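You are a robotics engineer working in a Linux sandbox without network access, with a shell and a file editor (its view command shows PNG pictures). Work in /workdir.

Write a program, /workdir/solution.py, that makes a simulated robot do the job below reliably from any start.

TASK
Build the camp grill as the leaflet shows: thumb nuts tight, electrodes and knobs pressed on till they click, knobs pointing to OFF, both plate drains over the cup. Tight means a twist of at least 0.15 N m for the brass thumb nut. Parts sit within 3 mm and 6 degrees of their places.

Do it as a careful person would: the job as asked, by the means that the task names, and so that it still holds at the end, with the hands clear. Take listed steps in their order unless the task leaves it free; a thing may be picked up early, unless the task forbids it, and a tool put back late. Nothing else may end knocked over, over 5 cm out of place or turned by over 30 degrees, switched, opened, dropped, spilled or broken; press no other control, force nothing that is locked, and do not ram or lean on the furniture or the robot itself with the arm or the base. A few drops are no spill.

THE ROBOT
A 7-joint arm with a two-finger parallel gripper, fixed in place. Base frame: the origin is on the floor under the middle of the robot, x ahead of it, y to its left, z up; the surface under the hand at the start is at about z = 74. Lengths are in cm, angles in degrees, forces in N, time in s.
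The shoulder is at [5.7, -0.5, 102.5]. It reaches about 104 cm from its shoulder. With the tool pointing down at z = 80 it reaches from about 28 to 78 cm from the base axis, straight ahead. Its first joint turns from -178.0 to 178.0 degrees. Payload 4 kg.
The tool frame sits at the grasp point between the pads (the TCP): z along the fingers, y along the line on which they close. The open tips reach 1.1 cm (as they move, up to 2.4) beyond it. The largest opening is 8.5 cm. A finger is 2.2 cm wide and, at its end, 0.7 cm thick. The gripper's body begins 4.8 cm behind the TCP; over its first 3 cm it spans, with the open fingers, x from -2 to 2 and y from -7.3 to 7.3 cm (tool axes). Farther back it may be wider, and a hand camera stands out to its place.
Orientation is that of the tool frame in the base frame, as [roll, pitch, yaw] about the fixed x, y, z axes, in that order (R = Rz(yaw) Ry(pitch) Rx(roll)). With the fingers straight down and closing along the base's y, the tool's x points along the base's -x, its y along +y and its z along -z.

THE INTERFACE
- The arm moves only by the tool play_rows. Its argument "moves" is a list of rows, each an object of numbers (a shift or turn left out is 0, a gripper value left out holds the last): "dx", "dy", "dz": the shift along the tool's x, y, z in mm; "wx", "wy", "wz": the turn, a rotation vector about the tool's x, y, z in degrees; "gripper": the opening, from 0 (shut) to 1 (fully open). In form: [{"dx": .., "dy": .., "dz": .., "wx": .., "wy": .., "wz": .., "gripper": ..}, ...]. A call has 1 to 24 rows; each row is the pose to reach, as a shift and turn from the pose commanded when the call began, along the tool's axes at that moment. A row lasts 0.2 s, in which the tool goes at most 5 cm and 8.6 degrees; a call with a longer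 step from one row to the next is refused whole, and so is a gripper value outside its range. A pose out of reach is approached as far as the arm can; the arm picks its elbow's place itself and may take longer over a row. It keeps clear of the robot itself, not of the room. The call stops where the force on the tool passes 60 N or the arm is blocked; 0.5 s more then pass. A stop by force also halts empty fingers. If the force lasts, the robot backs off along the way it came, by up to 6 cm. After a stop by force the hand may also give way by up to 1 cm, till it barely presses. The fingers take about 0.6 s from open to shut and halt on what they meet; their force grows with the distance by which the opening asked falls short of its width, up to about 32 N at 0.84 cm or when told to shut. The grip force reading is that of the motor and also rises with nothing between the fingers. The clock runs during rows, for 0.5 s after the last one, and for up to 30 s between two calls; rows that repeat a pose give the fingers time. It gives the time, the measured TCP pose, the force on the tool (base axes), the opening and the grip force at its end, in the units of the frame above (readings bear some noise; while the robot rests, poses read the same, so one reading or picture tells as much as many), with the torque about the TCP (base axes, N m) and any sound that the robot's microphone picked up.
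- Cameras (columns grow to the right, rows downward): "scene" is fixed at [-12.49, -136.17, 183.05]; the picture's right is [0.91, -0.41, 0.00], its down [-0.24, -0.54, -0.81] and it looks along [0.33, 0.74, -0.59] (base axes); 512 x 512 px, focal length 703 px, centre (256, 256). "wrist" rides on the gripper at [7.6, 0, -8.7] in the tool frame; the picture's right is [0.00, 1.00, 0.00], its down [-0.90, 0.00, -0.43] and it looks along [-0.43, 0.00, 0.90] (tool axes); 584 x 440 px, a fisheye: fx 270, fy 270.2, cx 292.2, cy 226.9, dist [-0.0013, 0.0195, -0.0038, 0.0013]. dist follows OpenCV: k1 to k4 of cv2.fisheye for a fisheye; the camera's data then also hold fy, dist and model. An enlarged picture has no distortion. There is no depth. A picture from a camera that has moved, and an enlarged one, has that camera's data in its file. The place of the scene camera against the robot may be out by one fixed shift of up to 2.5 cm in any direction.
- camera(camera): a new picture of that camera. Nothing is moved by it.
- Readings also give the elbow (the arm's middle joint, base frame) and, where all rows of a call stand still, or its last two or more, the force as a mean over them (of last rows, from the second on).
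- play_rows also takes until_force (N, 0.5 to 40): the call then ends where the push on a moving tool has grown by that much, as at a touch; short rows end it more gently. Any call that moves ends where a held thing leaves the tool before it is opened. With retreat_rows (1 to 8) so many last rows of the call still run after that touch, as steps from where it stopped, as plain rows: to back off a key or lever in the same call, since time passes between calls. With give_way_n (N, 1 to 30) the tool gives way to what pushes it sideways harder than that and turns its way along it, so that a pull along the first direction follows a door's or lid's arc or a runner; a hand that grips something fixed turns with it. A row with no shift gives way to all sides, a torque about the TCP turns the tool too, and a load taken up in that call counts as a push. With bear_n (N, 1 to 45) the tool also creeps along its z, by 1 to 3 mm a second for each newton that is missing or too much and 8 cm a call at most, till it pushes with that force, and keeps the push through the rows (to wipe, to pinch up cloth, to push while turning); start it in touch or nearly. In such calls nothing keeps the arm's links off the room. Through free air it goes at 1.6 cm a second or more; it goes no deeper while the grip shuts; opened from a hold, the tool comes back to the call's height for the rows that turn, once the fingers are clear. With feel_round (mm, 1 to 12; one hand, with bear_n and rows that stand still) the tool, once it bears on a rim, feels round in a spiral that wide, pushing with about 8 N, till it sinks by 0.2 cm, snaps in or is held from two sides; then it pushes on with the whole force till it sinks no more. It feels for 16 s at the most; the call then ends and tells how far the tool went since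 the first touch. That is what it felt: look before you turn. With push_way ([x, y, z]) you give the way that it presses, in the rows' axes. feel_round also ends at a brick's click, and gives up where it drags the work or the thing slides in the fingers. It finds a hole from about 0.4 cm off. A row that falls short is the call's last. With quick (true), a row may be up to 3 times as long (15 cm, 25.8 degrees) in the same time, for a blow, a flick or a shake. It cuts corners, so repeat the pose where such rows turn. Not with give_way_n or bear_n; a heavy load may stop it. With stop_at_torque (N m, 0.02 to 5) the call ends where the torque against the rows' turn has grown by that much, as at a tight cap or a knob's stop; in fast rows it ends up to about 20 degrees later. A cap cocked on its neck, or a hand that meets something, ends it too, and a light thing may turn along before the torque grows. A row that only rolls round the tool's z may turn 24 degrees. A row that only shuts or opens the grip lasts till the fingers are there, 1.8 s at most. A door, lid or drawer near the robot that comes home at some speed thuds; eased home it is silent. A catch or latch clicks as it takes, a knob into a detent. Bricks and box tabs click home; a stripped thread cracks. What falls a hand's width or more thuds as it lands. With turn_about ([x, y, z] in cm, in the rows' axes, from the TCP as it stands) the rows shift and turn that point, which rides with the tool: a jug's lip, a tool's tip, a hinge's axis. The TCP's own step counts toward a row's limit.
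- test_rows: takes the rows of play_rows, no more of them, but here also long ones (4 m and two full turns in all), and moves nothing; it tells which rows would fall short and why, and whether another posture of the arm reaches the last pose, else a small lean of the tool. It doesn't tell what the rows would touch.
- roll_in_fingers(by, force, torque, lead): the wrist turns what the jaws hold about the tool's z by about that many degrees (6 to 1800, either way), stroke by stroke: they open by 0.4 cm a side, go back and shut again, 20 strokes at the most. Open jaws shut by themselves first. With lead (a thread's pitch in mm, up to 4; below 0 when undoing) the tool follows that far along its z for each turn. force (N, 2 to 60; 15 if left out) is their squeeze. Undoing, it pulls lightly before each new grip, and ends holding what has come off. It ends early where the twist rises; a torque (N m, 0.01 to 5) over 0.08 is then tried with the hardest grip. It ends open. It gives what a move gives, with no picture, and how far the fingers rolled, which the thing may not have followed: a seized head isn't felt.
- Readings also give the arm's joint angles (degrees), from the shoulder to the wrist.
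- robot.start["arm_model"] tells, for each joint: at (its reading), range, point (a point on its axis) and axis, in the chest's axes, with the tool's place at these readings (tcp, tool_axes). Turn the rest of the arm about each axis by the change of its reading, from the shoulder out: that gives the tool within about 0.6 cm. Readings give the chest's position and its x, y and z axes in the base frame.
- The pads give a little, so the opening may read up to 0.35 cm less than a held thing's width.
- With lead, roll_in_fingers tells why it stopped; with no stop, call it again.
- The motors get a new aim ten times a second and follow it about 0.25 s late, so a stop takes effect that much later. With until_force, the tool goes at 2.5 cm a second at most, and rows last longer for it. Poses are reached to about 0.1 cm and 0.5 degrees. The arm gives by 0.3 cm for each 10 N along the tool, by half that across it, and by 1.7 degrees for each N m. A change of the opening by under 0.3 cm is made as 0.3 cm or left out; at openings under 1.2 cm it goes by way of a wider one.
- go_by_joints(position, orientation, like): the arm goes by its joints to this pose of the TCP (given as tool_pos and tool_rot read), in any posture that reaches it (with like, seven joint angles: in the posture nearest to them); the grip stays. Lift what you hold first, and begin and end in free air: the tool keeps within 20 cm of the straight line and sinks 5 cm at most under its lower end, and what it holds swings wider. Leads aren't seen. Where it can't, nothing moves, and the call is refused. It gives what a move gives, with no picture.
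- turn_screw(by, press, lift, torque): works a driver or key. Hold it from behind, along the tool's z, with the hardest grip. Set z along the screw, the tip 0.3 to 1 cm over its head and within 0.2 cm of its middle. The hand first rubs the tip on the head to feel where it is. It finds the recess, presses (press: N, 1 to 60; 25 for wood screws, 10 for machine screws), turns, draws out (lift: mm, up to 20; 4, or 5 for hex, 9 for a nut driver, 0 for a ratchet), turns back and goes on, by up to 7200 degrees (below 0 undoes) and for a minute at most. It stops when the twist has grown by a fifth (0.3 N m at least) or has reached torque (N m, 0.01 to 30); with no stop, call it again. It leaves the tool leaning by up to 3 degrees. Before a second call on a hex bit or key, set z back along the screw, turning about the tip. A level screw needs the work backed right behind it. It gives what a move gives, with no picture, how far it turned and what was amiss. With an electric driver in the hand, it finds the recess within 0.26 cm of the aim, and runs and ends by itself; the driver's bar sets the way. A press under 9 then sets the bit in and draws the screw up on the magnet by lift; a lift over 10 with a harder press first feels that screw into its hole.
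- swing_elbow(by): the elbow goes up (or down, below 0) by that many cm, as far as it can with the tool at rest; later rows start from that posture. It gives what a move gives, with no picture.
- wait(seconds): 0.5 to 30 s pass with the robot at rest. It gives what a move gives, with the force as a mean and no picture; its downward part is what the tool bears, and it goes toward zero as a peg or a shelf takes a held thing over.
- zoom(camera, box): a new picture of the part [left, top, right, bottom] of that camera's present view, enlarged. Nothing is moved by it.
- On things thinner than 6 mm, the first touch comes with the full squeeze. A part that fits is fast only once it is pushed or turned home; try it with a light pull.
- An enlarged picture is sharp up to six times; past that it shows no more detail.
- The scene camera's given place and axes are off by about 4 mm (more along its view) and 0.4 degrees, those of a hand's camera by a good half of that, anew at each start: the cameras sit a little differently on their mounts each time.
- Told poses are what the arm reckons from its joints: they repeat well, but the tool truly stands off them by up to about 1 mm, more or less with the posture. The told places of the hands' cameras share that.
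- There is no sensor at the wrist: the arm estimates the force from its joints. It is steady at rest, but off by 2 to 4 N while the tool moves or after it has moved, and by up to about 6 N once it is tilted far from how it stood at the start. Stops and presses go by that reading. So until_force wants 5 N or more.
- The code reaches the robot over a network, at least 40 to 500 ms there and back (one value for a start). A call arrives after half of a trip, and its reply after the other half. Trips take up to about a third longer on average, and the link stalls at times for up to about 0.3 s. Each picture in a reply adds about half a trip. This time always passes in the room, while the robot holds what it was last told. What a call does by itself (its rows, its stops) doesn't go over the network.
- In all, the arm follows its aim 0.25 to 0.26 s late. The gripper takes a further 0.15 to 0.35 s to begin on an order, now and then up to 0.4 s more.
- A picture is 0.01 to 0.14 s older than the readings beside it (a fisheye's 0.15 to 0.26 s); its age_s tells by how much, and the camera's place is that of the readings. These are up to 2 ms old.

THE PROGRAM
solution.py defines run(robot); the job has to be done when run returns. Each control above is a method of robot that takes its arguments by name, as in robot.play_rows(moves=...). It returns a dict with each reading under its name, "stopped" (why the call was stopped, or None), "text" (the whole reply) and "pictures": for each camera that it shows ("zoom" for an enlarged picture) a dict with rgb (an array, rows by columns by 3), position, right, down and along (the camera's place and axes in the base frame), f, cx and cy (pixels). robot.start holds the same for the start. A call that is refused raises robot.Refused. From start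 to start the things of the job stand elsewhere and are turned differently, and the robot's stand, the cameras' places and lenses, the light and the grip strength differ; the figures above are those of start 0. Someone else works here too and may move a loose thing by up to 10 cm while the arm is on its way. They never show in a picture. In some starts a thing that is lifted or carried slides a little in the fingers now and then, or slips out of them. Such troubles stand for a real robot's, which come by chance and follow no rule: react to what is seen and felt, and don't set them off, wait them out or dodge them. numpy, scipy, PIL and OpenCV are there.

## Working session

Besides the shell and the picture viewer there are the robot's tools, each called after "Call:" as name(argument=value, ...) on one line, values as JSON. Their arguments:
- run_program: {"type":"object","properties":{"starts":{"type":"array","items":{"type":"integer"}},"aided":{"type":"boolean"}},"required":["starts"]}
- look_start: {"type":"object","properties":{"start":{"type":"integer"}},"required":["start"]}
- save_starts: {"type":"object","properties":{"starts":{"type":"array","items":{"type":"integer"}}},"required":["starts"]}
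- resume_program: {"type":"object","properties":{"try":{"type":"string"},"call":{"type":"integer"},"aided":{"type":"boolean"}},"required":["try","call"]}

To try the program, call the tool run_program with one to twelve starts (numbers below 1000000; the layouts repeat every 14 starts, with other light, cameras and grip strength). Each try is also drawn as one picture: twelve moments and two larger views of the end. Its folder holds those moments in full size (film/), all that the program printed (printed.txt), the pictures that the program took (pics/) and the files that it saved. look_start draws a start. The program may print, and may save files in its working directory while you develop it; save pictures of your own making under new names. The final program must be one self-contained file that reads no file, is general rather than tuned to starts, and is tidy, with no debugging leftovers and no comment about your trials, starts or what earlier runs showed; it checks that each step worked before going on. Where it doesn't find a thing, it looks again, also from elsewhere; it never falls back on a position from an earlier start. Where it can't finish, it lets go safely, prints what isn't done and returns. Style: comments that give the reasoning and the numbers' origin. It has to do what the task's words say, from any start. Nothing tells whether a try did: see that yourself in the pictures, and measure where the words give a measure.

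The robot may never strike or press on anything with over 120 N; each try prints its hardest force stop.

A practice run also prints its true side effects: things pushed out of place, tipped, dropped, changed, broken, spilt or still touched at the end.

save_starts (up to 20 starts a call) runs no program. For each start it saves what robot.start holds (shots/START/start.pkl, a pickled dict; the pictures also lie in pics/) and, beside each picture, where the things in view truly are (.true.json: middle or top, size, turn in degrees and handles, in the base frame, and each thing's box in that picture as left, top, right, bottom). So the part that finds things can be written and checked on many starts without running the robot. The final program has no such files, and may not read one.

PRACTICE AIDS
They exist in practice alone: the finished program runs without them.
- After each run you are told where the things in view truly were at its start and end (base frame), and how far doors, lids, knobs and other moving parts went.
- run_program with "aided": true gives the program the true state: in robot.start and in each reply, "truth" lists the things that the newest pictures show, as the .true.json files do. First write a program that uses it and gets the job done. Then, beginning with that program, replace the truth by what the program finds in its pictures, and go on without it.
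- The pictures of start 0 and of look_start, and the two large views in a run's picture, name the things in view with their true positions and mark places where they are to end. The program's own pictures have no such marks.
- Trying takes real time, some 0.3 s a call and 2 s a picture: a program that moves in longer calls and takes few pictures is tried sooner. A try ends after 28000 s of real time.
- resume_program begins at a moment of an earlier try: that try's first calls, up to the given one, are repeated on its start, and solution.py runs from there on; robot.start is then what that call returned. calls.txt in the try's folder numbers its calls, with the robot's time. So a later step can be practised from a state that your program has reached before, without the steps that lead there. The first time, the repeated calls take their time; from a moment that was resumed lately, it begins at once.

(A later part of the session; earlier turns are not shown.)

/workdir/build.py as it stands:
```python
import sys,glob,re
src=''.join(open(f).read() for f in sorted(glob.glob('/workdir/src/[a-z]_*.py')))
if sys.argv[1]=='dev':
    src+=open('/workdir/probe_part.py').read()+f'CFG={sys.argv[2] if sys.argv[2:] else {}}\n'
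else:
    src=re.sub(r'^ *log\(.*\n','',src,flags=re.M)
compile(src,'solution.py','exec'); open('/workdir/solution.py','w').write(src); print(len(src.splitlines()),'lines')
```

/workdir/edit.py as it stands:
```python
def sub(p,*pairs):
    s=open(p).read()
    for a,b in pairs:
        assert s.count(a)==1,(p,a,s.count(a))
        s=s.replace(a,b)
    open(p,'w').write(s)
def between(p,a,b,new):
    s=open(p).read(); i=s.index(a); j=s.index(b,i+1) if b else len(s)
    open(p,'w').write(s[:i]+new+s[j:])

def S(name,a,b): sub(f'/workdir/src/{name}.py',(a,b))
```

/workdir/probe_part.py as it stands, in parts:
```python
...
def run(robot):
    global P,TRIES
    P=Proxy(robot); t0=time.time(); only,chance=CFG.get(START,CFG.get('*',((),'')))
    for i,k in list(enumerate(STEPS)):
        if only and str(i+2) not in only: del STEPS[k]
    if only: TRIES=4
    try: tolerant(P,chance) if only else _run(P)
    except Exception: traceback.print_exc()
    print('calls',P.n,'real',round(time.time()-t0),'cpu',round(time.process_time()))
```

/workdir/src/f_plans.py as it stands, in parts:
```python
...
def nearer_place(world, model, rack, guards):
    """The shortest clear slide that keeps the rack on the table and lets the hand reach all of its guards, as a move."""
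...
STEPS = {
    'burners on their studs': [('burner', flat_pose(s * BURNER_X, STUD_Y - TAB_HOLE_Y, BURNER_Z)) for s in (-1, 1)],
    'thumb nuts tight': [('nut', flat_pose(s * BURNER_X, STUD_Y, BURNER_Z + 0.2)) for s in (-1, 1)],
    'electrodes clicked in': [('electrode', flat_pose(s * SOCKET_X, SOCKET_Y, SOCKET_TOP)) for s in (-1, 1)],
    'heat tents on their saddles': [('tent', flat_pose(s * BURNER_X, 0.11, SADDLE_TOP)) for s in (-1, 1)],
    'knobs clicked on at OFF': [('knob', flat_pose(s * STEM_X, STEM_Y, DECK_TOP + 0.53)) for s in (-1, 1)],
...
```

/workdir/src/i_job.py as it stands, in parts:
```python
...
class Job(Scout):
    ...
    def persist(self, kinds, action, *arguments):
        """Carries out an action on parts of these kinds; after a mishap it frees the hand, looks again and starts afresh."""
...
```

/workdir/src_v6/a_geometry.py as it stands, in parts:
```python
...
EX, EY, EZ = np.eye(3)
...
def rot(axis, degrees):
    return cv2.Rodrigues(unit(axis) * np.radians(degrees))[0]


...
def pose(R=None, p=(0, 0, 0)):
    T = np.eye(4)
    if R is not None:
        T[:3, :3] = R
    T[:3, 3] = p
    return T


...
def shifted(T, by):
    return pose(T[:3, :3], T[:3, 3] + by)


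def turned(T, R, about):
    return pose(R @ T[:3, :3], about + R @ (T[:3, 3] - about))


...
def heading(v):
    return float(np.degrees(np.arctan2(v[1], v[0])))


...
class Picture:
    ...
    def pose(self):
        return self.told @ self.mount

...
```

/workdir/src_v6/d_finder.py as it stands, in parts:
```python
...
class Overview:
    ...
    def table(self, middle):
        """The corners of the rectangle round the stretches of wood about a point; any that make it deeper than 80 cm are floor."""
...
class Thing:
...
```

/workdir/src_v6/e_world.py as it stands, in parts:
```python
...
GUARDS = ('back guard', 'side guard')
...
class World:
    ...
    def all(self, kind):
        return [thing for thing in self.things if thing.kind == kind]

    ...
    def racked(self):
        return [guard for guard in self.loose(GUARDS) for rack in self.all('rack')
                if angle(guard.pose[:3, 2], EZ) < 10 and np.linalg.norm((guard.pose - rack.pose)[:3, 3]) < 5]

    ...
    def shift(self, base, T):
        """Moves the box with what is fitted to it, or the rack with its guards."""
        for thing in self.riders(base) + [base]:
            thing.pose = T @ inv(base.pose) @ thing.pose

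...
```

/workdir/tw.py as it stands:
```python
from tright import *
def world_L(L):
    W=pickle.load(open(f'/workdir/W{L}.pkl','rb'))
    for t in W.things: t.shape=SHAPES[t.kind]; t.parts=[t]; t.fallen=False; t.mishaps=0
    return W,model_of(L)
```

```bash
cd /workdir && cat > track2.py <<'EOF'
from tw import *
for L in (3,12):
    W,M=world_L(L)
    W.things=[t for t in W.things if t.kind in ('box','leaflet','rack','block','cradle')+GUARDS]
    for step in list(STEPS)[:-1]:
        for k,T in STEPS[step]:
            t=Thing(k,W.box.pose@T); t.placed=True; W.things.append(t)
    rack=W.all('rack')[0]; print(L,[t.kind for t in W.things][:9],W.table.round(0).tolist())
    rng=np.random.default_rng(0); home=rack.pose.copy()
    for i in range(8):
        T=shifted(turned(home,rot(EZ,rng.uniform(-15,15)*(i>0)),home[:3,3]),np.r_[rng.uniform(-4,4,2),0]*(i>0)); W.shift(rack,T)
        try:
            m=nearer_place(W,M,rack,W.racked()); print(' ',T[:2,3].round(1),'->',m.end[:2,3].round(1),round(heading(m.end[:3,0])-heading(m.start[:3,0])))
        except Trouble as e: print(' ',T[:2,3].round(1),e)
EOF
PYTHONPATH=.:$PYTHONPATH python3 track2.py
```

```text
3 ['box', 'leaflet', 'rack', 'back guard', 'side guard', 'side guard', 'block', 'cradle', 'burner'] [[23.0, -40.0], [93.0, -40.0], [93.0, 89.0], [23.0, 89.0]]
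  [37.4 75. ] -> [31.  70.1] 45
  [39.9 78.3] -> [33.7 70.4] -45
  [39.2 75.3] -> [32.8 70.6] 45
  [39.9 71. ] -> [31.9 70.4] 45
  [33.7 76.8] -> [30.9 69.3] 30
  [40.3 75.3] -> [30.5 68.3] 45
  [36.8 71.2] -> [31.2 69. ] 45
  [38.7 76.1] -> [30.7 70.2] -45
12 ['box', 'leaflet', 'rack', 'back guard', 'side guard', 'side guard', 'block', 'cradle', 'burner'] [[23.0, 90.0], [23.0, -40.0], [93.0, -40.0], [93.0, 90.0]]
  [50.  73.3] -> [49.7 53.3] 0
  [52.5 76.6] -> [43.2 61.2] -30
  [51.9 73.7] -> [47.2 58.4] 15
  [52.6 69.3] -> [48.  56.1] 0
  [46.3 75.2] -> [46.9 57.2] 0
  [52.9 73.7] -> [44.3 60.2] -30
  [49.4 69.6] -> [46.5 60. ] 30
  [51.4 74.5] -> [43.1 60.8] -30
```

```bash
cd /workdir && cat > /tmp/e.py <<'EOF'
from edit import *
S('z_run', """        for places in open_places.values():
            while places:
                job.persist(dict(places), job.fill_one, places)
""", """        for step, places in open_places.items():
            while places:
                job.persist(dict(places), job.fill_one, places)
            print('Done:', step)
""")
S('e_world', "    cells, first = np.unique(np.floor(points / spacing), axis=0, return_index=True)\n", "    first = np.unique(np.floor(points / spacing), axis=0, return_index=True)[1]\n")
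EOF
PYTHONPATH=.:$PYTHONPATH python3 /tmp/e.py && sed -i "s/^    P=Proxy(robot); t0=time.time();/    globals()['print']=lambda *a,**k: None if a[0]=='Done:' else __import__('builtins').print(*a,**k)\n&/" probe_part.py && python3 build.py dev "{}" && cp -r src src_v7
```

```text
2670 lines
```

Call:
run_program(starts=[66,67,68,69,70,71,72,73,74,75,76,77])

```text
start 66: the program ran to its end; ended at 1279 s after 559 calls; force stops 0; side effects: none; picture: runs/045_start66/film.png
truly, at the start (base frame, cm): green fire box middle [46.6, 3.7, 77.7], turned -85.0 degrees; burner tube middle [28.4, 12.5, 74.9], turned 1.0 degrees; heat tent middle [32.3, -21.3, 75.1], turned 173.0 degrees; flat cooking plate middle [50.7, 33.9, 75.3], turned 79.0 degrees; burner tube middle [33.8, 30.0, 75.5], turned -175.0 degrees; heat tent middle [38.5, -49.4, 75.1], turned -72.0 degrees; ribbed cooking plate middle [49.6, -24.2, 75.3], turned -96.0 degrees; side wind guard middle [47.8, 55.6, 78.6], turned 4.0 degrees; side wind guard middle [48.1, 52.2, 78.6], turned 4.0 degrees; back wind guard middle [48.4, 48.7, 78.6], turned 4.0 degrees; drip cup middle [31.5, 45.8, 75.8], turned -162.0 degrees; brass thumb nut middle [64.2, -19.2, 75.0], turned 47.0 degrees; spark electrode middle [34.1, -31.1, 74.6], turned 173.0 degrees; grey gas knob middle [30.0, -37.7, 75.4], turned -145.0 degrees; brass thumb nut middle [69.3, -34.0, 75.0], turned -68.0 degrees; spark electrode middle [73.2, -37.9, 74.6], turned 180.0 degrees
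truly, at the end (base frame, cm): green fire box middle [46.6, 3.7, 77.7], turned -85.0 degrees; flat cooking plate middle [47.9, 11.6, 82.1], turned -85.0 degrees; ribbed cooking plate middle [49.2, -3.9, 82.1], turned -85.0 degrees; side wind guard middle [47.7, 20.0, 82.0], turned -175.0 degrees; side wind guard middle [50.5, -12.1, 82.0], turned 5.0 degrees; back wind guard middle [58.6, 4.9, 82.0], turned 95.0 degrees; drip cup middle [37.7, 3.0, 79.2], turned 95.0 degrees; grey gas knob middle [36.1, 12.1, 81.2], turned -85.0 degrees; grey gas knob middle [37.7, -6.2, 81.2], turned -85.0 degrees; leaflet middle [76.6, 11.3, 87.3], turned -88.0 degrees; burner block middle [31.0, 31.3, 74.7], turned -85.0 degrees
[437] TROUBLE it slipped out of the fingers t 1017.40 z 79.18 F (1.20 -0.70 0.30
The grill is built.
calls 559 real 1507 cpu 104

start 67: the program ran to its end; ended at 1393 s after 571 calls; force stops 0; side effects: none; picture: runs/045_start67/film.png
truly, at the start (base frame, cm): green fire box middle [54.1, 22.8, 77.7], turned -179.0 degrees; burner tube middle [33.4, 14.8, 74.9], turned 4.0 degrees; heat tent middle [35.3, 1.0, 75.1], turned -84.0 degrees; flat cooking plate middle [53.2, 46.6, 75.3], turned 85.0 degrees; burner tube middle [37.3, 47.4, 75.5], turned -173.0 degrees; heat tent middle [42.2, -33.5, 75.1], turned 68.0 degrees; ribbed cooking plate middle [54.0, -10.4, 75.3], turned -87.0 degrees; side wind guard middle [44.0, 67.1, 78.6], turned 11.0 degrees; side wind guard middle [44.6, 63.7, 78.6], turned 11.0 degrees; back wind guard middle [45.3, 60.2, 78.6], turned 11.0 degrees; drip cup middle [58.6, 72.6, 75.8], turned 79.0 degrees; brass thumb nut middle [55.7, 5.3, 75.0], turned 149.0 degrees; spark electrode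 middle [63.3, -32.1, 74.6], turned 134.0 degrees; grey gas knob middle [35.5, -11.3, 75.4], turned -130.0 degrees; brass thumb nut middle [36.9, -19.9, 75.0], turned -43.0 degrees; spark electrode middle [67.8, 1.0, 74.6], turned 144.0 degrees
truly, at the end (base frame, cm): green fire box middle [54.1, 22.8, 77.7], turned -179.0 degrees; flat cooking plate middle [61.8, 21.1, 82.1], turned -178.0 degrees; ribbed cooking plate middle [46.4, 20.8, 82.1], turned -179.0 degrees; side wind guard middle [70.3, 20.8, 82.0], turned 91.0 degrees; side wind guard middle [38.3, 19.9, 82.0], turned -89.0 degrees; back wind guard middle [54.5, 10.9, 82.0], turned -179.0 degrees; drip cup middle [53.9, 31.7, 79.2], turned -178.0 degrees; grey gas knob middle [63.0, 32.7, 81.2], turned -179.0 degrees; grey gas knob middle [44.6, 32.3, 81.2], turned -178.0 degrees; leaflet middle [84.1, 20.3, 87.3], turned -95.0 degrees
[71] TROUBLE the fingers missed the nut t 193.60 z 77.38 F (1.00 -0.60 0.00) Tz 
[79] TROUBLE the nut is not where it was t 205.30 z 83.98 F (1.60 -2.20 0.60) Tz
The grill is built.
calls 571 real 1564 cpu 97

start 68: the program ran to its end; ended at 1165 s after 539 calls; force stops 0; side effects: none; picture: runs/045_start68/film.png
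truly, at the start (base frame, cm): green fire box middle [42.8, 23.5, 77.7], turned -87.0 degrees; burner tube middle [28.8, 50.8, 75.5], turned -172.0 degrees; heat tent middle [30.3, 1.2, 75.1], turned -86.0 degrees; flat cooking plate middle [49.7, 53.9, 75.3], turned -93.0 degrees; burner tube middle [25.4, 27.9, 74.9], turned -4.0 degrees; heat tent middle [30.3, -16.8, 75.1], turned -147.0 degrees; ribbed cooking plate middle [48.3, -3.8, 75.3], turned -88.0 degrees; side wind guard middle [51.5, 76.4, 78.6], turned -24.0 degrees; side wind guard middle [50.0, 73.2, 78.6], turned -24.0 degrees; back wind guard middle [48.6, 70.0, 78.6], turned -24.0 degrees; drip cup middle [33.0, 65.9, 75.8], turned 106.0 degrees; brass thumb nut middle [59.3, -14.8, 75.0], turned -60.0 degrees; spark electrode middle [33.7, -8.4, 74.6], turned -27.0 degrees; grey gas knob middle [43.3, -29.4, 75.4], turned -107.0 degrees; brass thumb nut middle [63.8, -0.8, 75.0], turned 148.0 degrees; spark electrode middle [71.7, -19.9, 74.6], turned 84.0 degrees
truly, at the end (base frame, cm): green fire box middle [42.8, 23.5, 77.7], turned -87.0 degrees; flat cooking plate middle [44.4, 31.3, 82.1], turned -87.0 degrees; ribbed cooking plate middle [45.0, 15.9, 82.1], turned -88.0 degrees; side wind guard middle [46.1, 7.5, 82.0], turned -177.0 degrees; side wind guard middle [44.6, 39.4, 82.0], turned 3.0 degrees; back wind guard middle [54.6, 24.0, 82.0], turned 93.0 degrees; drip cup middle [33.8, 23.1, 79.2], turned 93.0 degrees; grey gas knob middle [33.5, 13.9, 81.2], turned -88.0 degrees; grey gas knob middle [32.7, 32.3, 81.2], turned -87.0 degrees; guard block middle [49.9, 73.0, 75.0], turned -115.0 degrees; burner block middle [31.2, 52.8, 74.7], turned -82.0 degrees
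The grill is built.
calls 539 real 1384 cpu 83

start 69: the program ran to its end; ended at 1460 s after 616 calls; force stops 0; side effects: none; picture: runs/045_start69/film.png
truly, at the start (base frame, cm): green fire box middle [50.1, 26.4, 77.7], turned -137.0 degrees; burner tube middle [26.9, 45.8, 74.9], turned 28.0 degrees; heat tent middle [57.6, 4.8, 75.1], turned -25.0 degrees; flat cooking plate middle [38.4, 56.0, 75.3], turned 131.0 degrees; burner tube middle [36.4, 36.8, 74.9], turned 128.0 degrees; heat tent middle [61.3, -3.1, 75.1], turned -45.0 degrees; ribbed cooking plate middle [73.8, 15.7, 75.3], turned -47.0 degrees; side wind guard middle [15.5, 68.7, 78.6], turned 35.0 degrees; side wind guard middle [17.5, 65.8, 78.6], turned 35.0 degrees; back wind guard middle [19.5, 63.0, 78.6], turned 35.0 degrees; drip cup middle [10.1, 43.9, 75.8], turned 3.0 degrees; brass thumb nut middle [94.3, 2.1, 75.0], turned 116.0 degrees; spark electrode middle [84.4, 0.1, 74.6], turned -46.0 degrees; grey gas knob middle [70.2, -8.2, 75.4], turned -45.0 degrees; brass thumb nut middle [85.1, -13.8, 75.0], turned -172.0 degrees; spark electrode middle [75.9, 2.1, 74.6], turned 22.0 degrees
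truly, at the end (base frame, cm): green fire box middle [50.2, 26.4, 77.7], turned -137.0 degrees; flat cooking plate middle [57.0, 30.4, 82.1], turned -136.0 degrees; ribbed cooking plate middle [45.9, 19.6, 82.1], turned -137.0 degrees; side wind guard middle [63.6, 35.7, 82.0], turned -47.0 degrees; side wind guard middle [40.1, 13.5, 82.0], turned -47.0 degrees; back wind guard middle [58.2, 17.7, 82.0], turned 43.0 degrees; drip cup middle [44.0, 32.8, 79.2], turned -137.0 degrees; grey gas knob middle [36.8, 27.1, 81.2], turned -137.0 degrees; grey gas knob middle [50.2, 39.7, 81.2], turned -137.0 degrees; leaflet middle [74.5, 47.1, 87.3], turned -41.0 degrees
[71] TROUBLE the fingers missed the nut t 188.90 z 76.98 F (0.20 0.00 1.50) Tz -
[79] TROUBLE the nut is not where it was t 202.20 z 82.77 F (0.30 0.10 0.30) Tz 
[311] TROUBLE the arm was stopped on its way: out of reach t 771.20 z 85.79 F (0
The grill is built.
calls 616 real 1883 cpu 111

start 70: the program ran to its end; ended at 1224 s after 562 calls; force stops 0; side effects: none; picture: runs/045_start70/film.png
truly, at the start (base frame, cm): green fire box middle [43.0, 5.0, 77.7], turned -90.0 degrees; burner tube middle [26.4, 6.8, 74.9], turned -11.0 degrees; heat tent middle [33.0, -16.9, 75.1], turned -78.0 degrees; flat cooking plate middle [55.4, 33.3, 75.3], turned -84.0 degrees; burner tube middle [38.5, 33.6, 75.5], turned -176.0 degrees; heat tent middle [42.9, -46.3, 75.1], turned -10.0 degrees; ribbed cooking plate middle [66.3, -34.7, 75.3], turned 45.0 degrees; side wind guard middle [49.2, 55.3, 78.6], turned -17.0 degrees; side wind guard middle [48.2, 51.9, 78.6], turned -17.0 degrees; back wind guard middle [47.2, 48.6, 78.6], turned -17.0 degrees; drip cup middle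 [30.3, 54.8, 75.8], turned 116.0 degrees; brass thumb nut middle [34.9, -24.5, 75.0], turned 135.0 degrees; spark electrode middle [45.1, -15.0, 74.6], turned -176.0 degrees; grey gas knob middle [28.0, -28.6, 75.4], turned -50.0 degrees; brass thumb nut middle [61.9, 4.7, 75.0], turned -63.0 degrees; spark electrode middle [59.9, -10.3, 74.6], turned -27.0 degrees
truly, at the end (base frame, cm): green fire box middle [43.0, 5.0, 77.7], turned -90.0 degrees; flat cooking plate middle [44.9, 12.7, 82.1], turned -90.0 degrees; ribbed cooking plate middle [44.9, -2.8, 82.1], turned -90.0 degrees; side wind guard middle [45.4, -11.2, 82.0], turned 180.0 degrees; side wind guard middle [45.6, 20.9, 82.0], turned 0.0 degrees; back wind guard middle [54.9, 5.0, 82.0], turned 90.0 degrees; drip cup middle [34.1, 5.0, 79.2], turned 90.0 degrees; grey gas knob middle [33.3, 14.2, 81.2], turned -90.0 degrees; grey gas knob middle [33.3, -4.2, 81.2], turned -90.0 degrees; leaflet middle [79.0, 10.1, 87.3], turned -91.0 degrees; electrode block middle [42.0, -37.5, 74.9], turned -90.0 degrees
[363] TROUBLE it slipped out of the fingers t 829.00 z 86.16 F (2.30 0.10 -0.10)
The grill is built.
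calls 562 real 1492 cpu 109

start 71: the program ran to its end; ended at 1620 s after 814 calls; force stops 0; side effects: none; picture: runs/045_start71/film.png
truly, at the start (base frame, cm): green fire box middle [42.8, 34.2, 77.7], turned -147.0 degrees; burner tube middle [13.1, 42.8, 75.5], turned -145.0 degrees; heat tent middle [70.2, -12.4, 75.1], turned -90.0 degrees; flat cooking plate middle [28.4, 61.2, 75.3], turned -139.0 degrees; burner tube middle [17.1, 45.7, 75.5], turned -145.0 degrees; heat tent middle [59.7, -3.6, 75.1], turned -77.0 degrees; ribbed cooking plate middle [65.5, 16.9, 75.3], turned -38.0 degrees; side wind guard middle [10.1, 71.2, 78.6], turned 45.0 degrees; side wind guard middle [12.6, 68.7, 78.6], turned 45.0 degrees; back wind guard middle [15.1, 66.3, 78.6], turned 45.0 degrees; drip cup middle [3.1, 58.7, 75.8], turned 59.0 degrees; brass thumb nut middle [55.7, 3.3, 75.0], turned -36.0 degrees; spark electrode middle [49.1, 13.0, 74.6], turned -94.0 degrees; grey gas knob middle [87.3, 1.2, 75.4], turned -66.0 degrees; brass thumb nut middle [76.9, 7.8, 75.0], turned -74.0 degrees; spark electrode middle [73.1, 28.8, 74.6], turned -44.0 degrees
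truly, at the end (base frame, cm): green fire box middle [42.8, 34.1, 77.7], turned -147.0 degrees; flat cooking plate middle [50.4, 36.9, 82.1], turned -147.0 degrees; ribbed cooking plate middle [37.4, 28.3, 82.1], turned -147.0 degrees; side wind guard middle [30.9, 23.3, 82.0], turned -57.0 degrees; side wind guard middle [57.5, 40.8, 82.0], turned 124.0 degrees; back wind guard middle [49.4, 24.0, 82.0], turned 33.0 degrees; drip cup middle [37.9, 41.6, 79.2], turned 33.0 degrees; grey gas knob middle [29.8, 37.2, 81.2], turned -147.0 degrees; grey gas knob middle [45.2, 47.3, 81.2], turned -147.0 degrees; burner block middle [14.2, 45.6, 74.7], turned -55.0 degrees
[546] TROUBLE the ribbed plate does not go into its place t 1120.30 z 85.69 F (-
[772] TROUBLE the side guard does not go into its place t 1538.10 z 91.63 F (0.7
The grill is built.
calls 814 real 2195 cpu 145

start 72: the program ran to its end; ended at 1306 s after 515 calls; force stops 0; side effects: none; picture: runs/045_start72/film.png
truly, at the start (base frame, cm): green fire box middle [48.1, 9.2, 77.7], turned -87.0 degrees; burner tube middle [32.4, 37.8, 75.5], turned 172.0 degrees; heat tent middle [33.8, -17.6, 75.1], turned -120.0 degrees; flat cooking plate middle [53.7, 36.7, 75.3], turned -93.0 degrees; burner tube middle [37.4, 37.1, 75.5], turned 172.0 degrees; heat tent middle [36.6, -30.8, 75.1], turned -179.0 degrees; ribbed cooking plate middle [52.7, -20.1, 75.3], turned -94.0 degrees; side wind guard middle [47.5, 57.6, 78.6], turned 25.0 degrees; side wind guard middle [49.0, 54.5, 78.6], turned 25.0 degrees; back wind guard middle [50.5, 51.3, 78.6], turned 25.0 degrees; drip cup middle [34.0, 62.1, 75.8], turned 105.0 degrees; brass thumb nut middle [74.5, -16.5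, 75.0], turned -91.0 degrees; spark electrode middle [77.7, -11.1, 74.6], turned 10.0 degrees; grey gas knob middle [56.5, -35.8, 75.4], turned -132.0 degrees; brass thumb nut middle [66.0, -38.3, 75.0], turned -32.0 degrees; spark electrode middle [29.4, -33.1, 74.6], turned 81.0 degrees
truly, at the end (base frame, cm): green fire box middle [48.1, 9.2, 77.7], turned -87.0 degrees; flat cooking plate middle [49.5, 17.1, 82.1], turned -86.0 degrees; ribbed cooking plate middle [50.5, 1.7, 82.1], turned -87.0 degrees; side wind guard middle [49.6, 25.3, 82.0], turned 4.0 degrees; side wind guard middle [51.5, -6.5, 82.0], turned 3.0 degrees; back wind guard middle [60.2, 9.9, 82.0], turned 93.0 degrees; drip cup middle [39.1, 8.7, 79.2], turned 93.0 degrees; grey gas knob middle [39.0, -0.5, 81.2], turned -86.0 degrees; grey gas knob middle [37.8, 17.8, 81.2], turned -86.0 degrees; burner block middle [35.3, 39.0, 74.7], turned -98.0 degrees; leaflet middle [83.6, 21.5, 87.3], turned -89.0 degrees
The grill is built.
calls 515 real 1597 cpu 70

start 73: the program ran to its end; ended at 1129 s after 532 calls; force stops 0; side effects: none; picture: runs/045_start73/film.png
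truly, at the start (base frame, cm): green fire box middle [43.6, 23.7, 77.7], turned -93.0 degrees; burner tube middle [33.8, 53.9, 75.5], turned 173.0 degrees; heat tent middle [30.9, 1.1, 75.1], turned -96.0 degrees; flat cooking plate middle [56.0, 52.1, 75.3], turned -103.0 degrees; burner tube middle [24.7, 25.5, 74.9], turned -14.0 degrees; heat tent middle [29.7, -9.0, 75.1], turned -68.0 degrees; ribbed cooking plate middle [49.0, -4.2, 75.3], turned -96.0 degrees; side wind guard middle [38.5, 78.4, 78.6], turned -17.0 degrees; side wind guard middle [37.5, 75.1, 78.6], turned -17.0 degrees; back wind guard middle [36.4, 71.8, 78.6], turned -17.0 degrees; drip cup middle [25.9, 62.2, 75.8], turned 167.0 degrees; brass thumb nut middle [63.3, 9.9, 75.0], turned -58.0 degrees; spark electrode middle [25.2, -18.8, 74.6], turned -135.0 degrees; grey gas knob middle [43.7, -32.2, 75.4], turned 123.0 degrees; brass thumb nut middle [50.2, -17.8, 75.0], turned 152.0 degrees; spark electrode middle [71.0, -2.3, 74.6], turned 93.0 degrees
truly, at the end (base frame, cm): green fire box middle [43.6, 23.8, 77.7], turned -93.0 degrees; flat cooking plate middle [45.9, 31.3, 82.1], turned -93.0 degrees; ribbed cooking plate middle [45.1, 16.0, 82.1], turned -93.0 degrees; side wind guard middle [46.8, 39.6, 82.0], turned -3.0 degrees; back wind guard middle [55.7, 23.2, 82.0], turned 87.0 degrees; drip cup middle [34.6, 24.2, 79.2], turned 87.0 degrees; grey gas knob middle [34.3, 33.4, 81.2], turned -93.0 degrees; grey gas knob middle [33.4, 15.0, 81.2], turned -93.0 degrees; guard block middle [37.5, 74.9, 75.0], turned -107.0 degrees; burner block middle [36.5, 55.2, 74.7], turned -97.0 degrees
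The grill is built.
calls 532 real 1386 cpu 76

start 74: the program ran to its end; ended at 1103 s after 518 calls; force stops 0; side effects: none; picture: runs/045_start74/film.png
truly, at the start (base frame, cm): green fire box middle [43.0, 15.0, 77.7], turned -90.0 degrees; burner tube middle [29.0, 40.8, 75.5], turned 177.0 degrees; heat tent middle [45.1, -14.4, 75.1], turned -148.0 degrees; flat cooking plate middle [52.7, 44.5, 75.3], turned -94.0 degrees; burner tube middle [34.0, 40.5, 75.5], turned 177.0 degrees; heat tent middle [31.3, -15.1, 75.1], turned 117.0 degrees; ribbed cooking plate middle [69.2, -30.1, 75.3], turned 127.0 degrees; side wind guard middle [43.6, 63.6, 78.6], turned 7.0 degrees; side wind guard middle [44.0, 60.1, 78.6], turned 7.0 degrees; back wind guard middle [44.5, 56.6, 78.6], turned 7.0 degrees; drip cup middle [42.3, 71.1, 75.8], turned 158.0 degrees; brass thumb nut middle [32.5, -32.2, 75.0], turned -133.0 degrees; spark electrode middle [36.3, -5.7, 74.6], turned 97.0 degrees; grey gas knob middle [29.4, -25.4, 75.4], turned 29.0 degrees; brass thumb nut middle [53.0, -11.4, 75.0], turned -14.0 degrees; spark electrode middle [57.0, -4.8, 74.6], turned 129.0 degrees
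truly, at the end (base frame, cm): green fire box middle [43.1, 15.0, 77.7], turned -90.0 degrees; flat cooking plate middle [45.0, 22.7, 82.1], turned -90.0 degrees; ribbed cooking plate middle [45.0, 7.3, 82.1], turned -90.0 degrees; side wind guard middle [45.6, -1.2, 82.0], turned -180.0 degrees; side wind guard middle [45.6, 31.1, 82.0], turned 0.0 degrees; back wind guard middle [55.0, 15.1, 82.0], turned 90.0 degrees; drip cup middle [34.1, 15.0, 79.2], turned 90.0 degrees; grey gas knob middle [33.3, 24.2, 81.2], turned -90.0 degrees; grey gas knob middle [33.3, 5.8, 81.2], turned -90.0 degrees; leaflet middle [74.8, 23.0, 87.3], turned -90.0 degrees; electrode block middle [42.0, -27.5, 74.9], turned -90.0 degrees
The grill is built.
calls 518 real 1314 cpu 71

start 75: the program ran to its end; ended at 1486 s after 653 calls; force stops 0; side effects: none; picture: runs/045_start75/film.png
truly, at the start (base frame, cm): green fire box middle [44.1, 39.0, 77.7], turned 41.0 degrees; burner tube middle [12.2, 41.0, 75.5], turned -141.0 degrees; heat tent middle [47.9, 9.5, 75.1], turned -65.0 degrees; flat cooking plate middle [28.1, 60.3, 75.3], turned 37.0 degrees; burner tube middle [16.0, 44.2, 75.5], turned -141.0 degrees; heat tent middle [56.7, 2.8, 75.1], turned -39.0 degrees; ribbed cooking plate middle [64.3, 19.1, 75.3], turned 130.0 degrees; side wind guard middle [12.1, 76.4, 78.6], turned 27.0 degrees; side wind guard middle [13.7, 73.3, 78.6], turned 27.0 degrees; back wind guard middle [15.3, 70.2, 78.6], turned 27.0 degrees; drip cup middle [0.0, 61.6, 75.8], turned 148.0 degrees; brass thumb nut middle [88.2, 28.9, 75.0], turned -55.0 degrees; spark electrode middle [72.3, 30.6, 74.6], turned -89.0 degrees; grey gas knob middle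 [76.8, -7.0, 75.4], turned -68.0 degrees; brass thumb nut middle [61.8, 32.6, 75.0], turned 89.0 degrees; spark electrode middle [63.4, -5.0, 74.6], turned 136.0 degrees
truly, at the end (base frame, cm): green fire box middle [44.1, 39.0, 77.7], turned 41.0 degrees; flat cooking plate middle [37.0, 35.3, 82.1], turned 41.0 degrees; ribbed cooking plate middle [48.7, 45.5, 82.1], turned 41.0 degrees; side wind guard middle [30.3, 30.4, 82.0], turned -49.0 degrees; side wind guard middle [54.5, 51.2, 82.0], turned 131.0 degrees; back wind guard middle [36.3, 48.1, 82.0], turned 41.0 degrees; drip cup middle [49.9, 32.2, 79.2], turned 40.0 degrees; grey gas knob middle [57.4, 37.7, 81.2], turned 41.0 degrees; grey gas knob middle [43.5, 25.7, 81.2], turned 40.0 degrees; leaflet middle [66.6, 63.5, 87.3], turned -46.0 degrees
[296] TROUBLE the arm was stopped on its way: out of reach t 718.20 z 81.27 F (0
The grill is built.
calls 653 real 1737 cpu 103

start 76: the program ran to its end; ended at 1530 s after 738 calls; force stops 0; side effects: none; picture: runs/045_start76/film.png
truly, at the start (base frame, cm): green fire box middle [48.6, -6.6, 77.7], turned -90.0 degrees; burner tube middle [72.0, 14.6, 74.9], turned 1.0 degrees; heat tent middle [41.4, -28.9, 75.1], turned -90.0 degrees; flat cooking plate middle [58.8, 19.7, 75.3], turned -93.0 degrees; burner tube middle [44.7, 20.0, 75.5], turned 180.0 degrees; heat tent middle [41.2, -35.5, 75.1], turned -90.0 degrees; ribbed cooking plate middle [70.9, -41.3, 75.3], turned -95.0 degrees; side wind guard middle [59.8, 38.4, 78.6], turned -5.0 degrees; side wind guard middle [59.5, 34.9, 78.6], turned -5.0 degrees; back wind guard middle [59.3, 31.4, 78.6], turned -5.0 degrees; drip cup middle [45.4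, 44.8, 75.8], turned -128.0 degrees; brass thumb nut middle [58.8, -58.4, 75.0], turned -111.0 degrees; spark electrode middle [43.2, -42.0, 74.6], turned 95.0 degrees; grey gas knob middle [36.0, -42.5, 75.4], turned 76.0 degrees; brass thumb nut middle [55.4, -34.9, 75.0], turned -167.0 degrees; spark electrode middle [46.4, -54.6, 74.6], turned -79.0 degrees
truly, at the end (base frame, cm): green fire box middle [48.6, -6.7, 77.7], turned -90.0 degrees; flat cooking plate middle [50.4, 1.0, 82.1], turned -90.0 degrees; ribbed cooking plate middle [50.5, -14.4, 82.1], turned -90.0 degrees; side wind guard middle [51.2, -22.5, 82.0], turned 0.0 degrees; side wind guard middle [51.1, 9.4, 82.0], turned 0.0 degrees; back wind guard middle [60.6, -6.6, 82.0], turned -90.0 degrees; drip cup middle [39.6, -6.7, 79.2], turned -89.0 degrees; grey gas knob middle [38.9, -15.9, 81.2], turned -89.0 degrees; grey gas knob middle [38.8, 2.5, 81.2], turned -90.0 degrees; electrode block middle [52.0, -47.5, 74.9], turned -90.0 degrees
[100] TROUBLE the fingers met something on their way to the burner t 235.80 z 78
[153] TROUBLE the burner is not where it was t 343.20 z 84.51 F (0.10 0.80 0.00)
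[163] TROUBLE the burner is not where it was t 356.20 z 88.35 F (-1.40 -0.60 0.4
The grill is built.
calls 738 real 1785 cpu 230

start 77: the program ran to its end; ended at 1277 s after 558 calls; force stops 0; side effects: none; picture: runs/045_start77/film.png
truly, at the start (base frame, cm): green fire box middle [48.2, 1.7, 77.7], turned -94.0 degrees; burner tube middle [31.3, 12.1, 74.9], turned -178.0 degrees; heat tent middle [36.9, -21.5, 75.1], turned -79.0 degrees; flat cooking plate middle [56.4, 29.4, 75.3], turned -96.0 degrees; burner tube middle [36.1, 51.4, 74.9], turned -116.0 degrees; heat tent middle [34.7, -33.2, 75.1], turned 172.0 degrees; ribbed cooking plate middle [56.1, -25.5, 75.3], turned -91.0 degrees; side wind guard middle [52.5, 48.2, 78.6], turned 0.0 degrees; side wind guard middle [52.5, 44.7, 78.6], turned 0.0 degrees; back wind guard middle [52.5, 41.2, 78.6], turned 0.0 degrees; drip cup middle [36.2, 39.2, 75.8], turned -45.0 degrees; brass thumb nut middle [61.4, -54.0, 75.0], turned -100.0 degrees; spark electrode middle [45.0, -49.1, 74.6], turned 99.0 degrees; grey gas knob middle [37.3, -44.4, 75.4], turned 82.0 degrees; brass thumb nut middle [40.8, -31.0, 75.0], turned 167.0 degrees; spark electrode middle [58.5, -49.5, 74.6], turned 140.0 degrees
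truly, at the end (base frame, cm): green fire box middle [48.2, 1.7, 77.7], turned -94.0 degrees; flat cooking plate middle [50.6, 9.3, 82.1], turned -94.0 degrees; ribbed cooking plate middle [49.5, -6.0, 82.1], turned -94.0 degrees; side wind guard middle [49.6, -14.3, 82.0], turned -4.0 degrees; side wind guard middle [51.8, 17.7, 82.0], turned -4.0 degrees; back wind guard middle [60.3, 0.9, 82.0], turned 86.0 degrees; drip cup middle [39.3, 2.3, 79.2], turned -94.0 degrees; grey gas knob middle [37.9, -6.8, 81.2], turned -94.0 degrees; grey gas knob middle [39.1, 11.6, 81.2], turned -94.0 degrees; burner block middle [36.5, 27.0, 74.7], turned -90.0 degrees; leaflet middle [86.0, -4.5, 87.3], turned -88.0 degrees; guard block middle [52.5, 44.6, 75.0], turned -90.0 degrees
[304] TROUBLE the fingers missed the tent t 760.00 z 76.40 F (-3.20 -0.50 4.60) 
The grill is built.
calls 558 real 1582 cpu 89
```

```bash
cd /workdir; ls runs/045_start71 | grep -v '^[os]0' ; python3 anom.py 045 | cut -c1-170 | head -120
```

```text
calls.txt
film
film.png
fits.pkl
log.txt
pics
printed.txt
replies.txt
searches.pkl
solution.py
045_start66 [364]inhand knob [0.07, -0.0, 0.84] 0.76; [366]rim knob 1.36; [396]rim cup 1.2; [437] TROUBLE it slipped out of the fingers; [549] check side guard (-0.04 0.1
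045_start67 [71] TROUBLE the fingers missed the nut; [79] TROUBLE the nut is not where it was; [506] check back guard (0.09 0.11 0.03) (4.80 0.05 -0.08) 0.89; [561] check
045_start68 [70]insp nut 0.41; [141]insp nut 0.39; [322]rim tent 0.55; [418] check flat plate (-0.25 0.01 0.31) (-0.04 -0.18 0.19) 0.61; [434]rim ribbed 0.46; [497]sight 
045_start69 [71] TROUBLE the fingers missed the nut; [79] TROUBLE the nut is not where it was; [311] TROUBLE the arm was stopped on its way: out of reach; [522] check fla
045_start70 [363] TROUBLE it slipped out of the fingers; [485] check flat plate (-0.22 -0.03 0.08) (0.26 -1.26 -0.15) 0.68; [552] check side guard (-0.21 -0.06 -0.04) (-3
045_start71 [2] refused (105.52 38.00 107.00 0.00 0.00 0.00) 0 it found ; [3] refused (105.52 38.00 107.00 0.00 0.00 0.00) 7 it found ; [4] refused (105.52 38.00 107.00 0
045_start72 [67]insp nut 0.39; [252]rim electrode 1.36; [420] check flat plate (-0.22 0.03 0.10) (-0.12 -0.91 0.08) 0.68; [462] check back guard (-0.01 -0.06 -0.02) (-4.1
045_start73 [305] check tent (-0.01 -0.15 0.36) (-3.36 0.13 0.09) 0.74; [428]insp rack 0.41
045_start74 [230]inhand electrode [0.05, -0.09, -0.54] 0.25; [253]rim electrode 1.33; [394] check flat plate (-0.21 0.08 0.11) (0.09 -0.86 -0.15) 0.59; [465] check side g
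045_start75 [2] refused (108.76 38.00 107.00 0.00 0.00 0.00) 0 it found ; [3] refused (108.76 38.00 107.00 0.00 0.00 0.00) 7 it found ; [4] refused (108.76 38.00 107.00 0
045_start76 [76] drawn 0.00 (26.28 46.27 78.01 0.00 0.00 0.81) (0.00 2.5; [87] drawn 0.00 (30.51 47.29 78.37 -0.78 -19.98 147.76) (2.1; [100] TROUBLE the fingers met some
045_start77 [138]insp nut 0.41; [165]rim nut 1.16; [304] TROUBLE the fingers missed the tent; [477] check back guard (0.11 -0.05 0.06) (-4.47 -0.00 0.01) 0.78; [518] chec
```

```bash
cd /workdir && grep -E "^\[(4[4-9][0-9]|5[0-9][0-9])\]" runs/045_start71/log.txt | grep -E "take|width|in hand|landed|TROUBLE|check|sight" | cut -c1-150 | awk 'NR<=30 || NR>=52'
```

```text
[442] landed 0.15 (0.06 0.07) t 973.40 z 84.51 F (-1.90 0.50 -0.10) Tz 0.11 w 0.39  S
[446] sight (-0.01 -0.13 0.05) -0.08 0.57
[446] check flat plate (-0.27 -0.00 0.14) (-0.36 -0.79 0.15) 0.55
[446] take ribbed plate (0) (11.11 66.88 77.50 0.00 0.00 40.61) -> (42.87 35.09 84.20 0.00 0.00 -99.37)
[452] width 0.39 35.40
[455] in hand (0.06 0.01 -0.00) (-1.26 -0.09 -0.09) 0.51 0.00
[461] in hand (-0.17 -0.03 0.01) (-1.01 -0.73 -0.12) 0.49 2.37
[461] sight (-0.02 0.00 -0.02) -0.05 0.58
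[464] landed 0.70 (-0.07 0.02) t 1015.20 z 84.87 F (0.10 2.00 -1.00) Tz 0.26 w 0.45  S
[467] in hand (-0.01 -0.01 0.15) (0.02 0.04 0.05) 0.51 2.37
[467] sight (0.25 0.17 -0.05) 0.10 0.58
[470] landed 0.56 (-0.07 0.03) t 1022.70 z 84.84 F (0.00 1.40 -3.10) Tz 0.26 w 0.39  S
[473] in hand (-0.00 -0.01 0.05) (0.40 -0.00 0.10) 0.49 2.37
[473] sight (-0.09 -0.04 0.01) -0.07 0.49
[476] landed 0.52 (-0.07 -0.02) t 1030.30 z 84.86 F (-0.80 -0.60 -1.10) Tz 0.27 w 0.39  S
[479] in hand (0.01 0.03 0.03) (0.41 -0.11 0.09) 0.50 2.37
[479] sight (-0.08 -0.09 0.02) 0.05 0.57
[482] landed 0.48 (-0.14 -0.07) t 1037.80 z 84.86 F (-2.80 1.00 -0.50) Tz 0.08 w 0.39  S
[485] in hand (-0.04 -0.01 -0.01) (0.06 -0.28 -0.04) 0.51 2.37
[485] sight (-0.22 -0.13 0.04) -0.20 0.56
[488] landed 0.48 (-0.03 0.02) t 1045.50 z 84.87 F (-0.90 2.10 -1.70) Tz 0.15 w 0.45  S
[491] in hand (0.03 -0.03 0.03) (-1.34 -0.04 -0.04) 0.51 2.37
[491] sight (-0.05 -0.03 -0.03) 0.08 0.54
[494] landed 0.53 (-0.02 -0.07) t 1053.40 z 84.88 F (-1.90 1.40 -1.60) Tz 0.18 w 0.39  S
[497] in hand (0.02 0.04 0.03) (-0.16 -0.14 0.05) 0.50 3.56
[497] sight (-0.14 -0.09 -0.02) -0.01 0.53
[500] landed 0.51 (-0.01 0.02) t 1061.40 z 84.89 F (-1.40 2.00 0.50) Tz 0.25 w 0.45  S
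[503] in hand (-0.02 0.01 0.00) (-0.56 0.08 -0.03) 0.51 2.37
[503] sight (-0.04 -0.01 -0.05) 0.03 0.60
[506] landed 0.99 (-0.01 -0.04) t 1068.60 z 85.35 F (-0.30 1.50 -3.50) Tz 0.08 w 0.45  S
[567] take fallen ribbed plate Grasp 0.35 (11.11 66.95 77.56 0.06 -0.01 40.72) -> (42.78 35.39 84.15 0.00 0.00 -99.17) tilt 0.00
[571] width 0.39 35.40
[574] in hand (-0.00 0.02 0.00) (-1.41 -0.42 -0.10) 0.50 0.00
[579] in hand (-0.15 -0.09 -0.01) (1.31 0.24 -0.03) 0.47 0.00
[579] sight (-0.24 -0.15 0.03) -0.16 0.50
[582] landed 0.20 (-0.03 -0.01) t 1197.00 z 84.33 F (0.70 1.80 -1.60) Tz 0.25 w 0.39  S
[586] sight (-0.28 -0.19 0.12) -0.16 0.52
[586] check ribbed plate (-0.00 -0.01 0.14) (0.05 -0.46 -0.07) 0.51
[586] take back guard (0) (82.15 66.84 83.00 0.00 0.00 -37.39) -> (29.04 49.83 86.46 0.00 0.00 4.40)
[593] width 0.28 34.30
[599] in hand (0.04 -0.02 -0.00) (0.45 -0.01 -0.30) 0.62 0.00
[599] sight (-0.09 -0.15 -0.04) -0.03 0.53
```

```bash
cd /workdir && grep -E "^\[(6[6-9][0-9]|7[0-9][0-9]|8[0-9][0-9])\]" runs/045_start71/log.txt | grep -E "take|width|in hand|landed|TROUBLE|check" | cut -c1-150 | awk 'NR<=14 || NR>=28'
```

```text
[666] in hand (-0.07 0.10 0.01) (0.38 -0.24 0.36) 0.62 0.00
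[669] landed 0.82 (-0.02 -0.00) t 1355.90 z 87.41 F (-2.30 1.10 1.90) Tz 0.05 w 0.28  S
[676] check side guard (0.05 0.14 0.08) (0.51 -0.50 0.54) 0.77
[676] take side guard (1) (87.41 70.25 83.20 -10.16 -11.03 -42.65) -> (45.48 34.38 86.66 -14.67 3.13 -102.03)
[683] width 0.28 33.90
[690] in hand (-0.15 -0.05 -0.01) (0.56 -0.10 -0.27) 0.55 0.00
[693] landed 2.80 (0.05 -0.03) t 1399.40 z 89.41 F (0.20 -0.20 1.30) Tz 0.38 w 0.28  S
[696] in hand (-0.44 -0.02 0.92) (0.28 0.10 -0.05) 0.45 0.00
[699] landed 1.78 (-0.00 -0.00) t 1410.00 z 89.37 F (-0.10 1.60 1.00) Tz 0.20 w 0.28  S
[702] in hand (0.22 0.00 -0.10) (-0.04 -0.31 0.09) 0.50 0.00
[705] landed 1.92 (0.11 -0.07) t 1420.90 z 89.36 F (0.90 0.60 0.80) Tz 0.33 w 0.28  S
[708] in hand (-0.01 -0.02 -0.04) (-0.04 -0.22 0.04) 0.57 0.00
[711] landed 3.23 (0.04 0.02) t 1430.90 z 90.63 F (-0.10 1.00 0.60) Tz 0.35 w 0.28  S
[714] in hand (0.06 -0.01 0.01) (-0.07 -0.04 0.12) 0.55 0.00
[756] in hand (0.05 -0.01 0.01) (-0.07 -0.07 0.14) 0.52 0.00
[759] landed 3.22 (0.05 -0.01) t 1516.90 z 90.60 F (-0.30 2.00 -0.40) Tz 0.17 w 0.28  S
[762] in hand (0.01 0.01 0.03) (-0.08 0.02 0.16) 0.60 0.00
[765] landed 3.10 (0.00 -0.02) t 1526.70 z 90.51 F (-0.80 1.70 0.60) Tz 0.15 w 0.28  S
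[768] in hand (-0.01 -0.00 0.01) (0.08 0.02 -0.04) 0.54 0.00
[771] landed 3.07 (0.03 0.09) t 1536.50 z 90.45 F (0.10 0.70 1.80) Tz 0.15 w 0.28  S
[772] TROUBLE the side guard does not go into its place t 1538.10 z 91.63 F (0.70 2.00 -1.80) Tz 0.18 w 0.28  
[778] in hand (-0.02 0.08 0.01) (-0.11 0.01 0.21) 0.63 0.00
[791] take fallen side guard Grasp 0.30 (87.23 70.24 83.33 -10.08 -11.10 -42.25) -> (45.48 34.38 86.66 -14.67 3.13 -102.03) tilt 0.00
[795] width 0.28 34.20
[802] in hand (-0.18 -0.07 -0.01) (0.51 -0.03 -0.42) 0.61 0.00
[805] landed 0.07 (0.01 0.04) t 1606.30 z 86.71 F (0.10 0.70 2.70) Tz 0.32 w 0.28  S
[813] check side guard (-0.03 -0.01 0.03) (-2.30 0.25 -0.15) 0.64
```

```bash
cd /workdir && grep -E "^\[(30[0-9]|31[0-9]|32[0-9])\]" runs/045_start69/log.txt | cut -c1-190; grep -E "^\[(30[8-9]|31[0-2])\]" runs/045_start69/replies.txt | cut -c1-330; echo; grep -E "^\[(28[5-9]|29[0-9]|30[0-9])\]" runs/045_start75/log.txt | cut -c1-190;  grep -E "^\[(29[4-7])\]" runs/045_start75/replies.txt | cut -c1-330
```

```text
[303] stroke 2169.10 t 757.60 z 81.78 F (0.80 2.80 0.90) Tz -0.10 w 2.09   39.50 (0.05 0.20 -0.45)
[304] probe t 758.70 z 81.77 F (1.00 3.00 -0.20) Tz 0.05 w 2.09  
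[305] probe t 759.70 z 81.77 F (0.30 1.60 0.60) Tz 0.16 w 2.09  
[306] probe t 760.80 z 81.77 F (2.20 2.50 -0.20) Tz 0.24 w 2.13  
[307] probe t 761.80 z 81.76 F (1.40 2.50 0.60) Tz 0.62 w 2.13  
[308] probe t 763.00 z 81.78 F (-0.60 0.70 1.20) Tz 0.25 w 2.24  
[308] tight 2208.30
[310] take electrode (0) (0.93 77.13 76.72 -29.96 -26.50 131.50) -> (28.14 47.30 79.68 43.36 -24.91 60.12)
[311] TROUBLE the arm was stopped on its way: out of reach t 771.20 z 85.79 F (0.60 -0.40 0.30) Tz -0.19 w 8.51  
[321]   truth () cpu 2.99
[321] examine electrode 1.13 (84.07 0.30 74.69) (0.09 -0.01 0.03) tilt 90.09
[321] take fallen electrode Grasp 1.30 (0.91 77.20 76.75 -29.45 -27.07 132.59) -> (28.14 47.30 79.68 43.36 -24.91 60.12) tilt 0.00
[325] down -0.02 (-0.03 -0.05 -0.02)
[326] width 1.33 35.10
[308] play_rows 1 {} 763.00 (60.70 26.19 81.78) (179.70 0.10 177.60) F (-0.60 0.70 1.20) T (0.60 0.21 0.25) w 2.24 J (52 65 66 69 -58 78 -174) ()
[309] play_rows 1 {} 764.20 (60.79 26.03 81.83) (179.70 0.10 176.50) F (-0.40 -1.10 1.10) T (0.22 0.27 0.01) w 3.23 J (52 65 66 69 -58 78 -175) ()
[310] play_rows 6 {} 766.80 (60.82 26.05 85.86) (179.70 0.10 176.50) F (0.00 -0.10 -0.10) T (0.15 0.21 -0.06) w 3.23 J (53 64 71 67 -59 84 -176) ()
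[311] play_rows 12 {} 771.20 (65.04 23.01 85.79) (-178.40 6.30 169.70) F (0.60 -0.40 0.30) T (0.20 0.48 -0.19) w 8.51 J (52 83 107 66 -89 102 -175) (out of reach, approached as far as the arm can: row 3 (row 3: joint 7 at its end (1 is at the shoulder); short)
[312] play_rows 1 {} 772.30 (65.02 23.04 85.84) (-178.40 6.40 169.70) F (0.20 -0.50 0.20) T (0.24 0.43 -0.26) w 8.51 J (52 82 107 66 -89 102 -175) ()

[285] fits (0.54 0.32) (1 1)
[285] inspect electrode (0.34 -0.20 0.00) (0.00 -0.00 -0.46) 0.54
[287] down -0.03 (0.01 -0.01 -0.03)
[288] width 1.28 29.70
[295] in hand (-0.03 -0.00 -0.01) (4.77 20.79 -2.70) 0.40 0.00
[295] sight (0.06 0.05 -0.03) -0.11 0.48
[296] TROUBLE the arm was stopped on its way: out of reach t 718.20 z 81.27 F (0.20 -0.70 -0.50) Tz 0.09 w 1.28  
[304] in hand (-0.68 -0.08 0.42) (-1.73 10.93 5.50) 0.40 0.00
[294] play_rows 7 {'until_force': 8} 713.40 (48.19 40.05 81.85) (-179.80 32.90 -19.10) F (-0.10 -0.20 -0.30) T (0.21 0.28 0.01) w 1.28 J (37 66 18 47 -39 94 -38) ()
[296] play_rows 18 {} 718.20 (48.52 40.08 81.27) (174.20 48.40 -23.30) F (0.20 -0.70 -0.50) T (0.37 0.25 0.09) w 1.28 J (26 87 -14 10 -23 117 -57) (out of reach, approached as far as the arm can: row 15 (row 15: joint 6 at its end (1 is at the shoulder); sho)
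[297] play_rows 4 {'until_force': 8} 719.70 (48.47 40.04 82.76) (174.30 48.40 -23.20) F (0.90 -0.40 -0.70) T (0.26 0.19 -0.11) w 1.28 J (26 85 -24 11 -13 117 -58) ()
```

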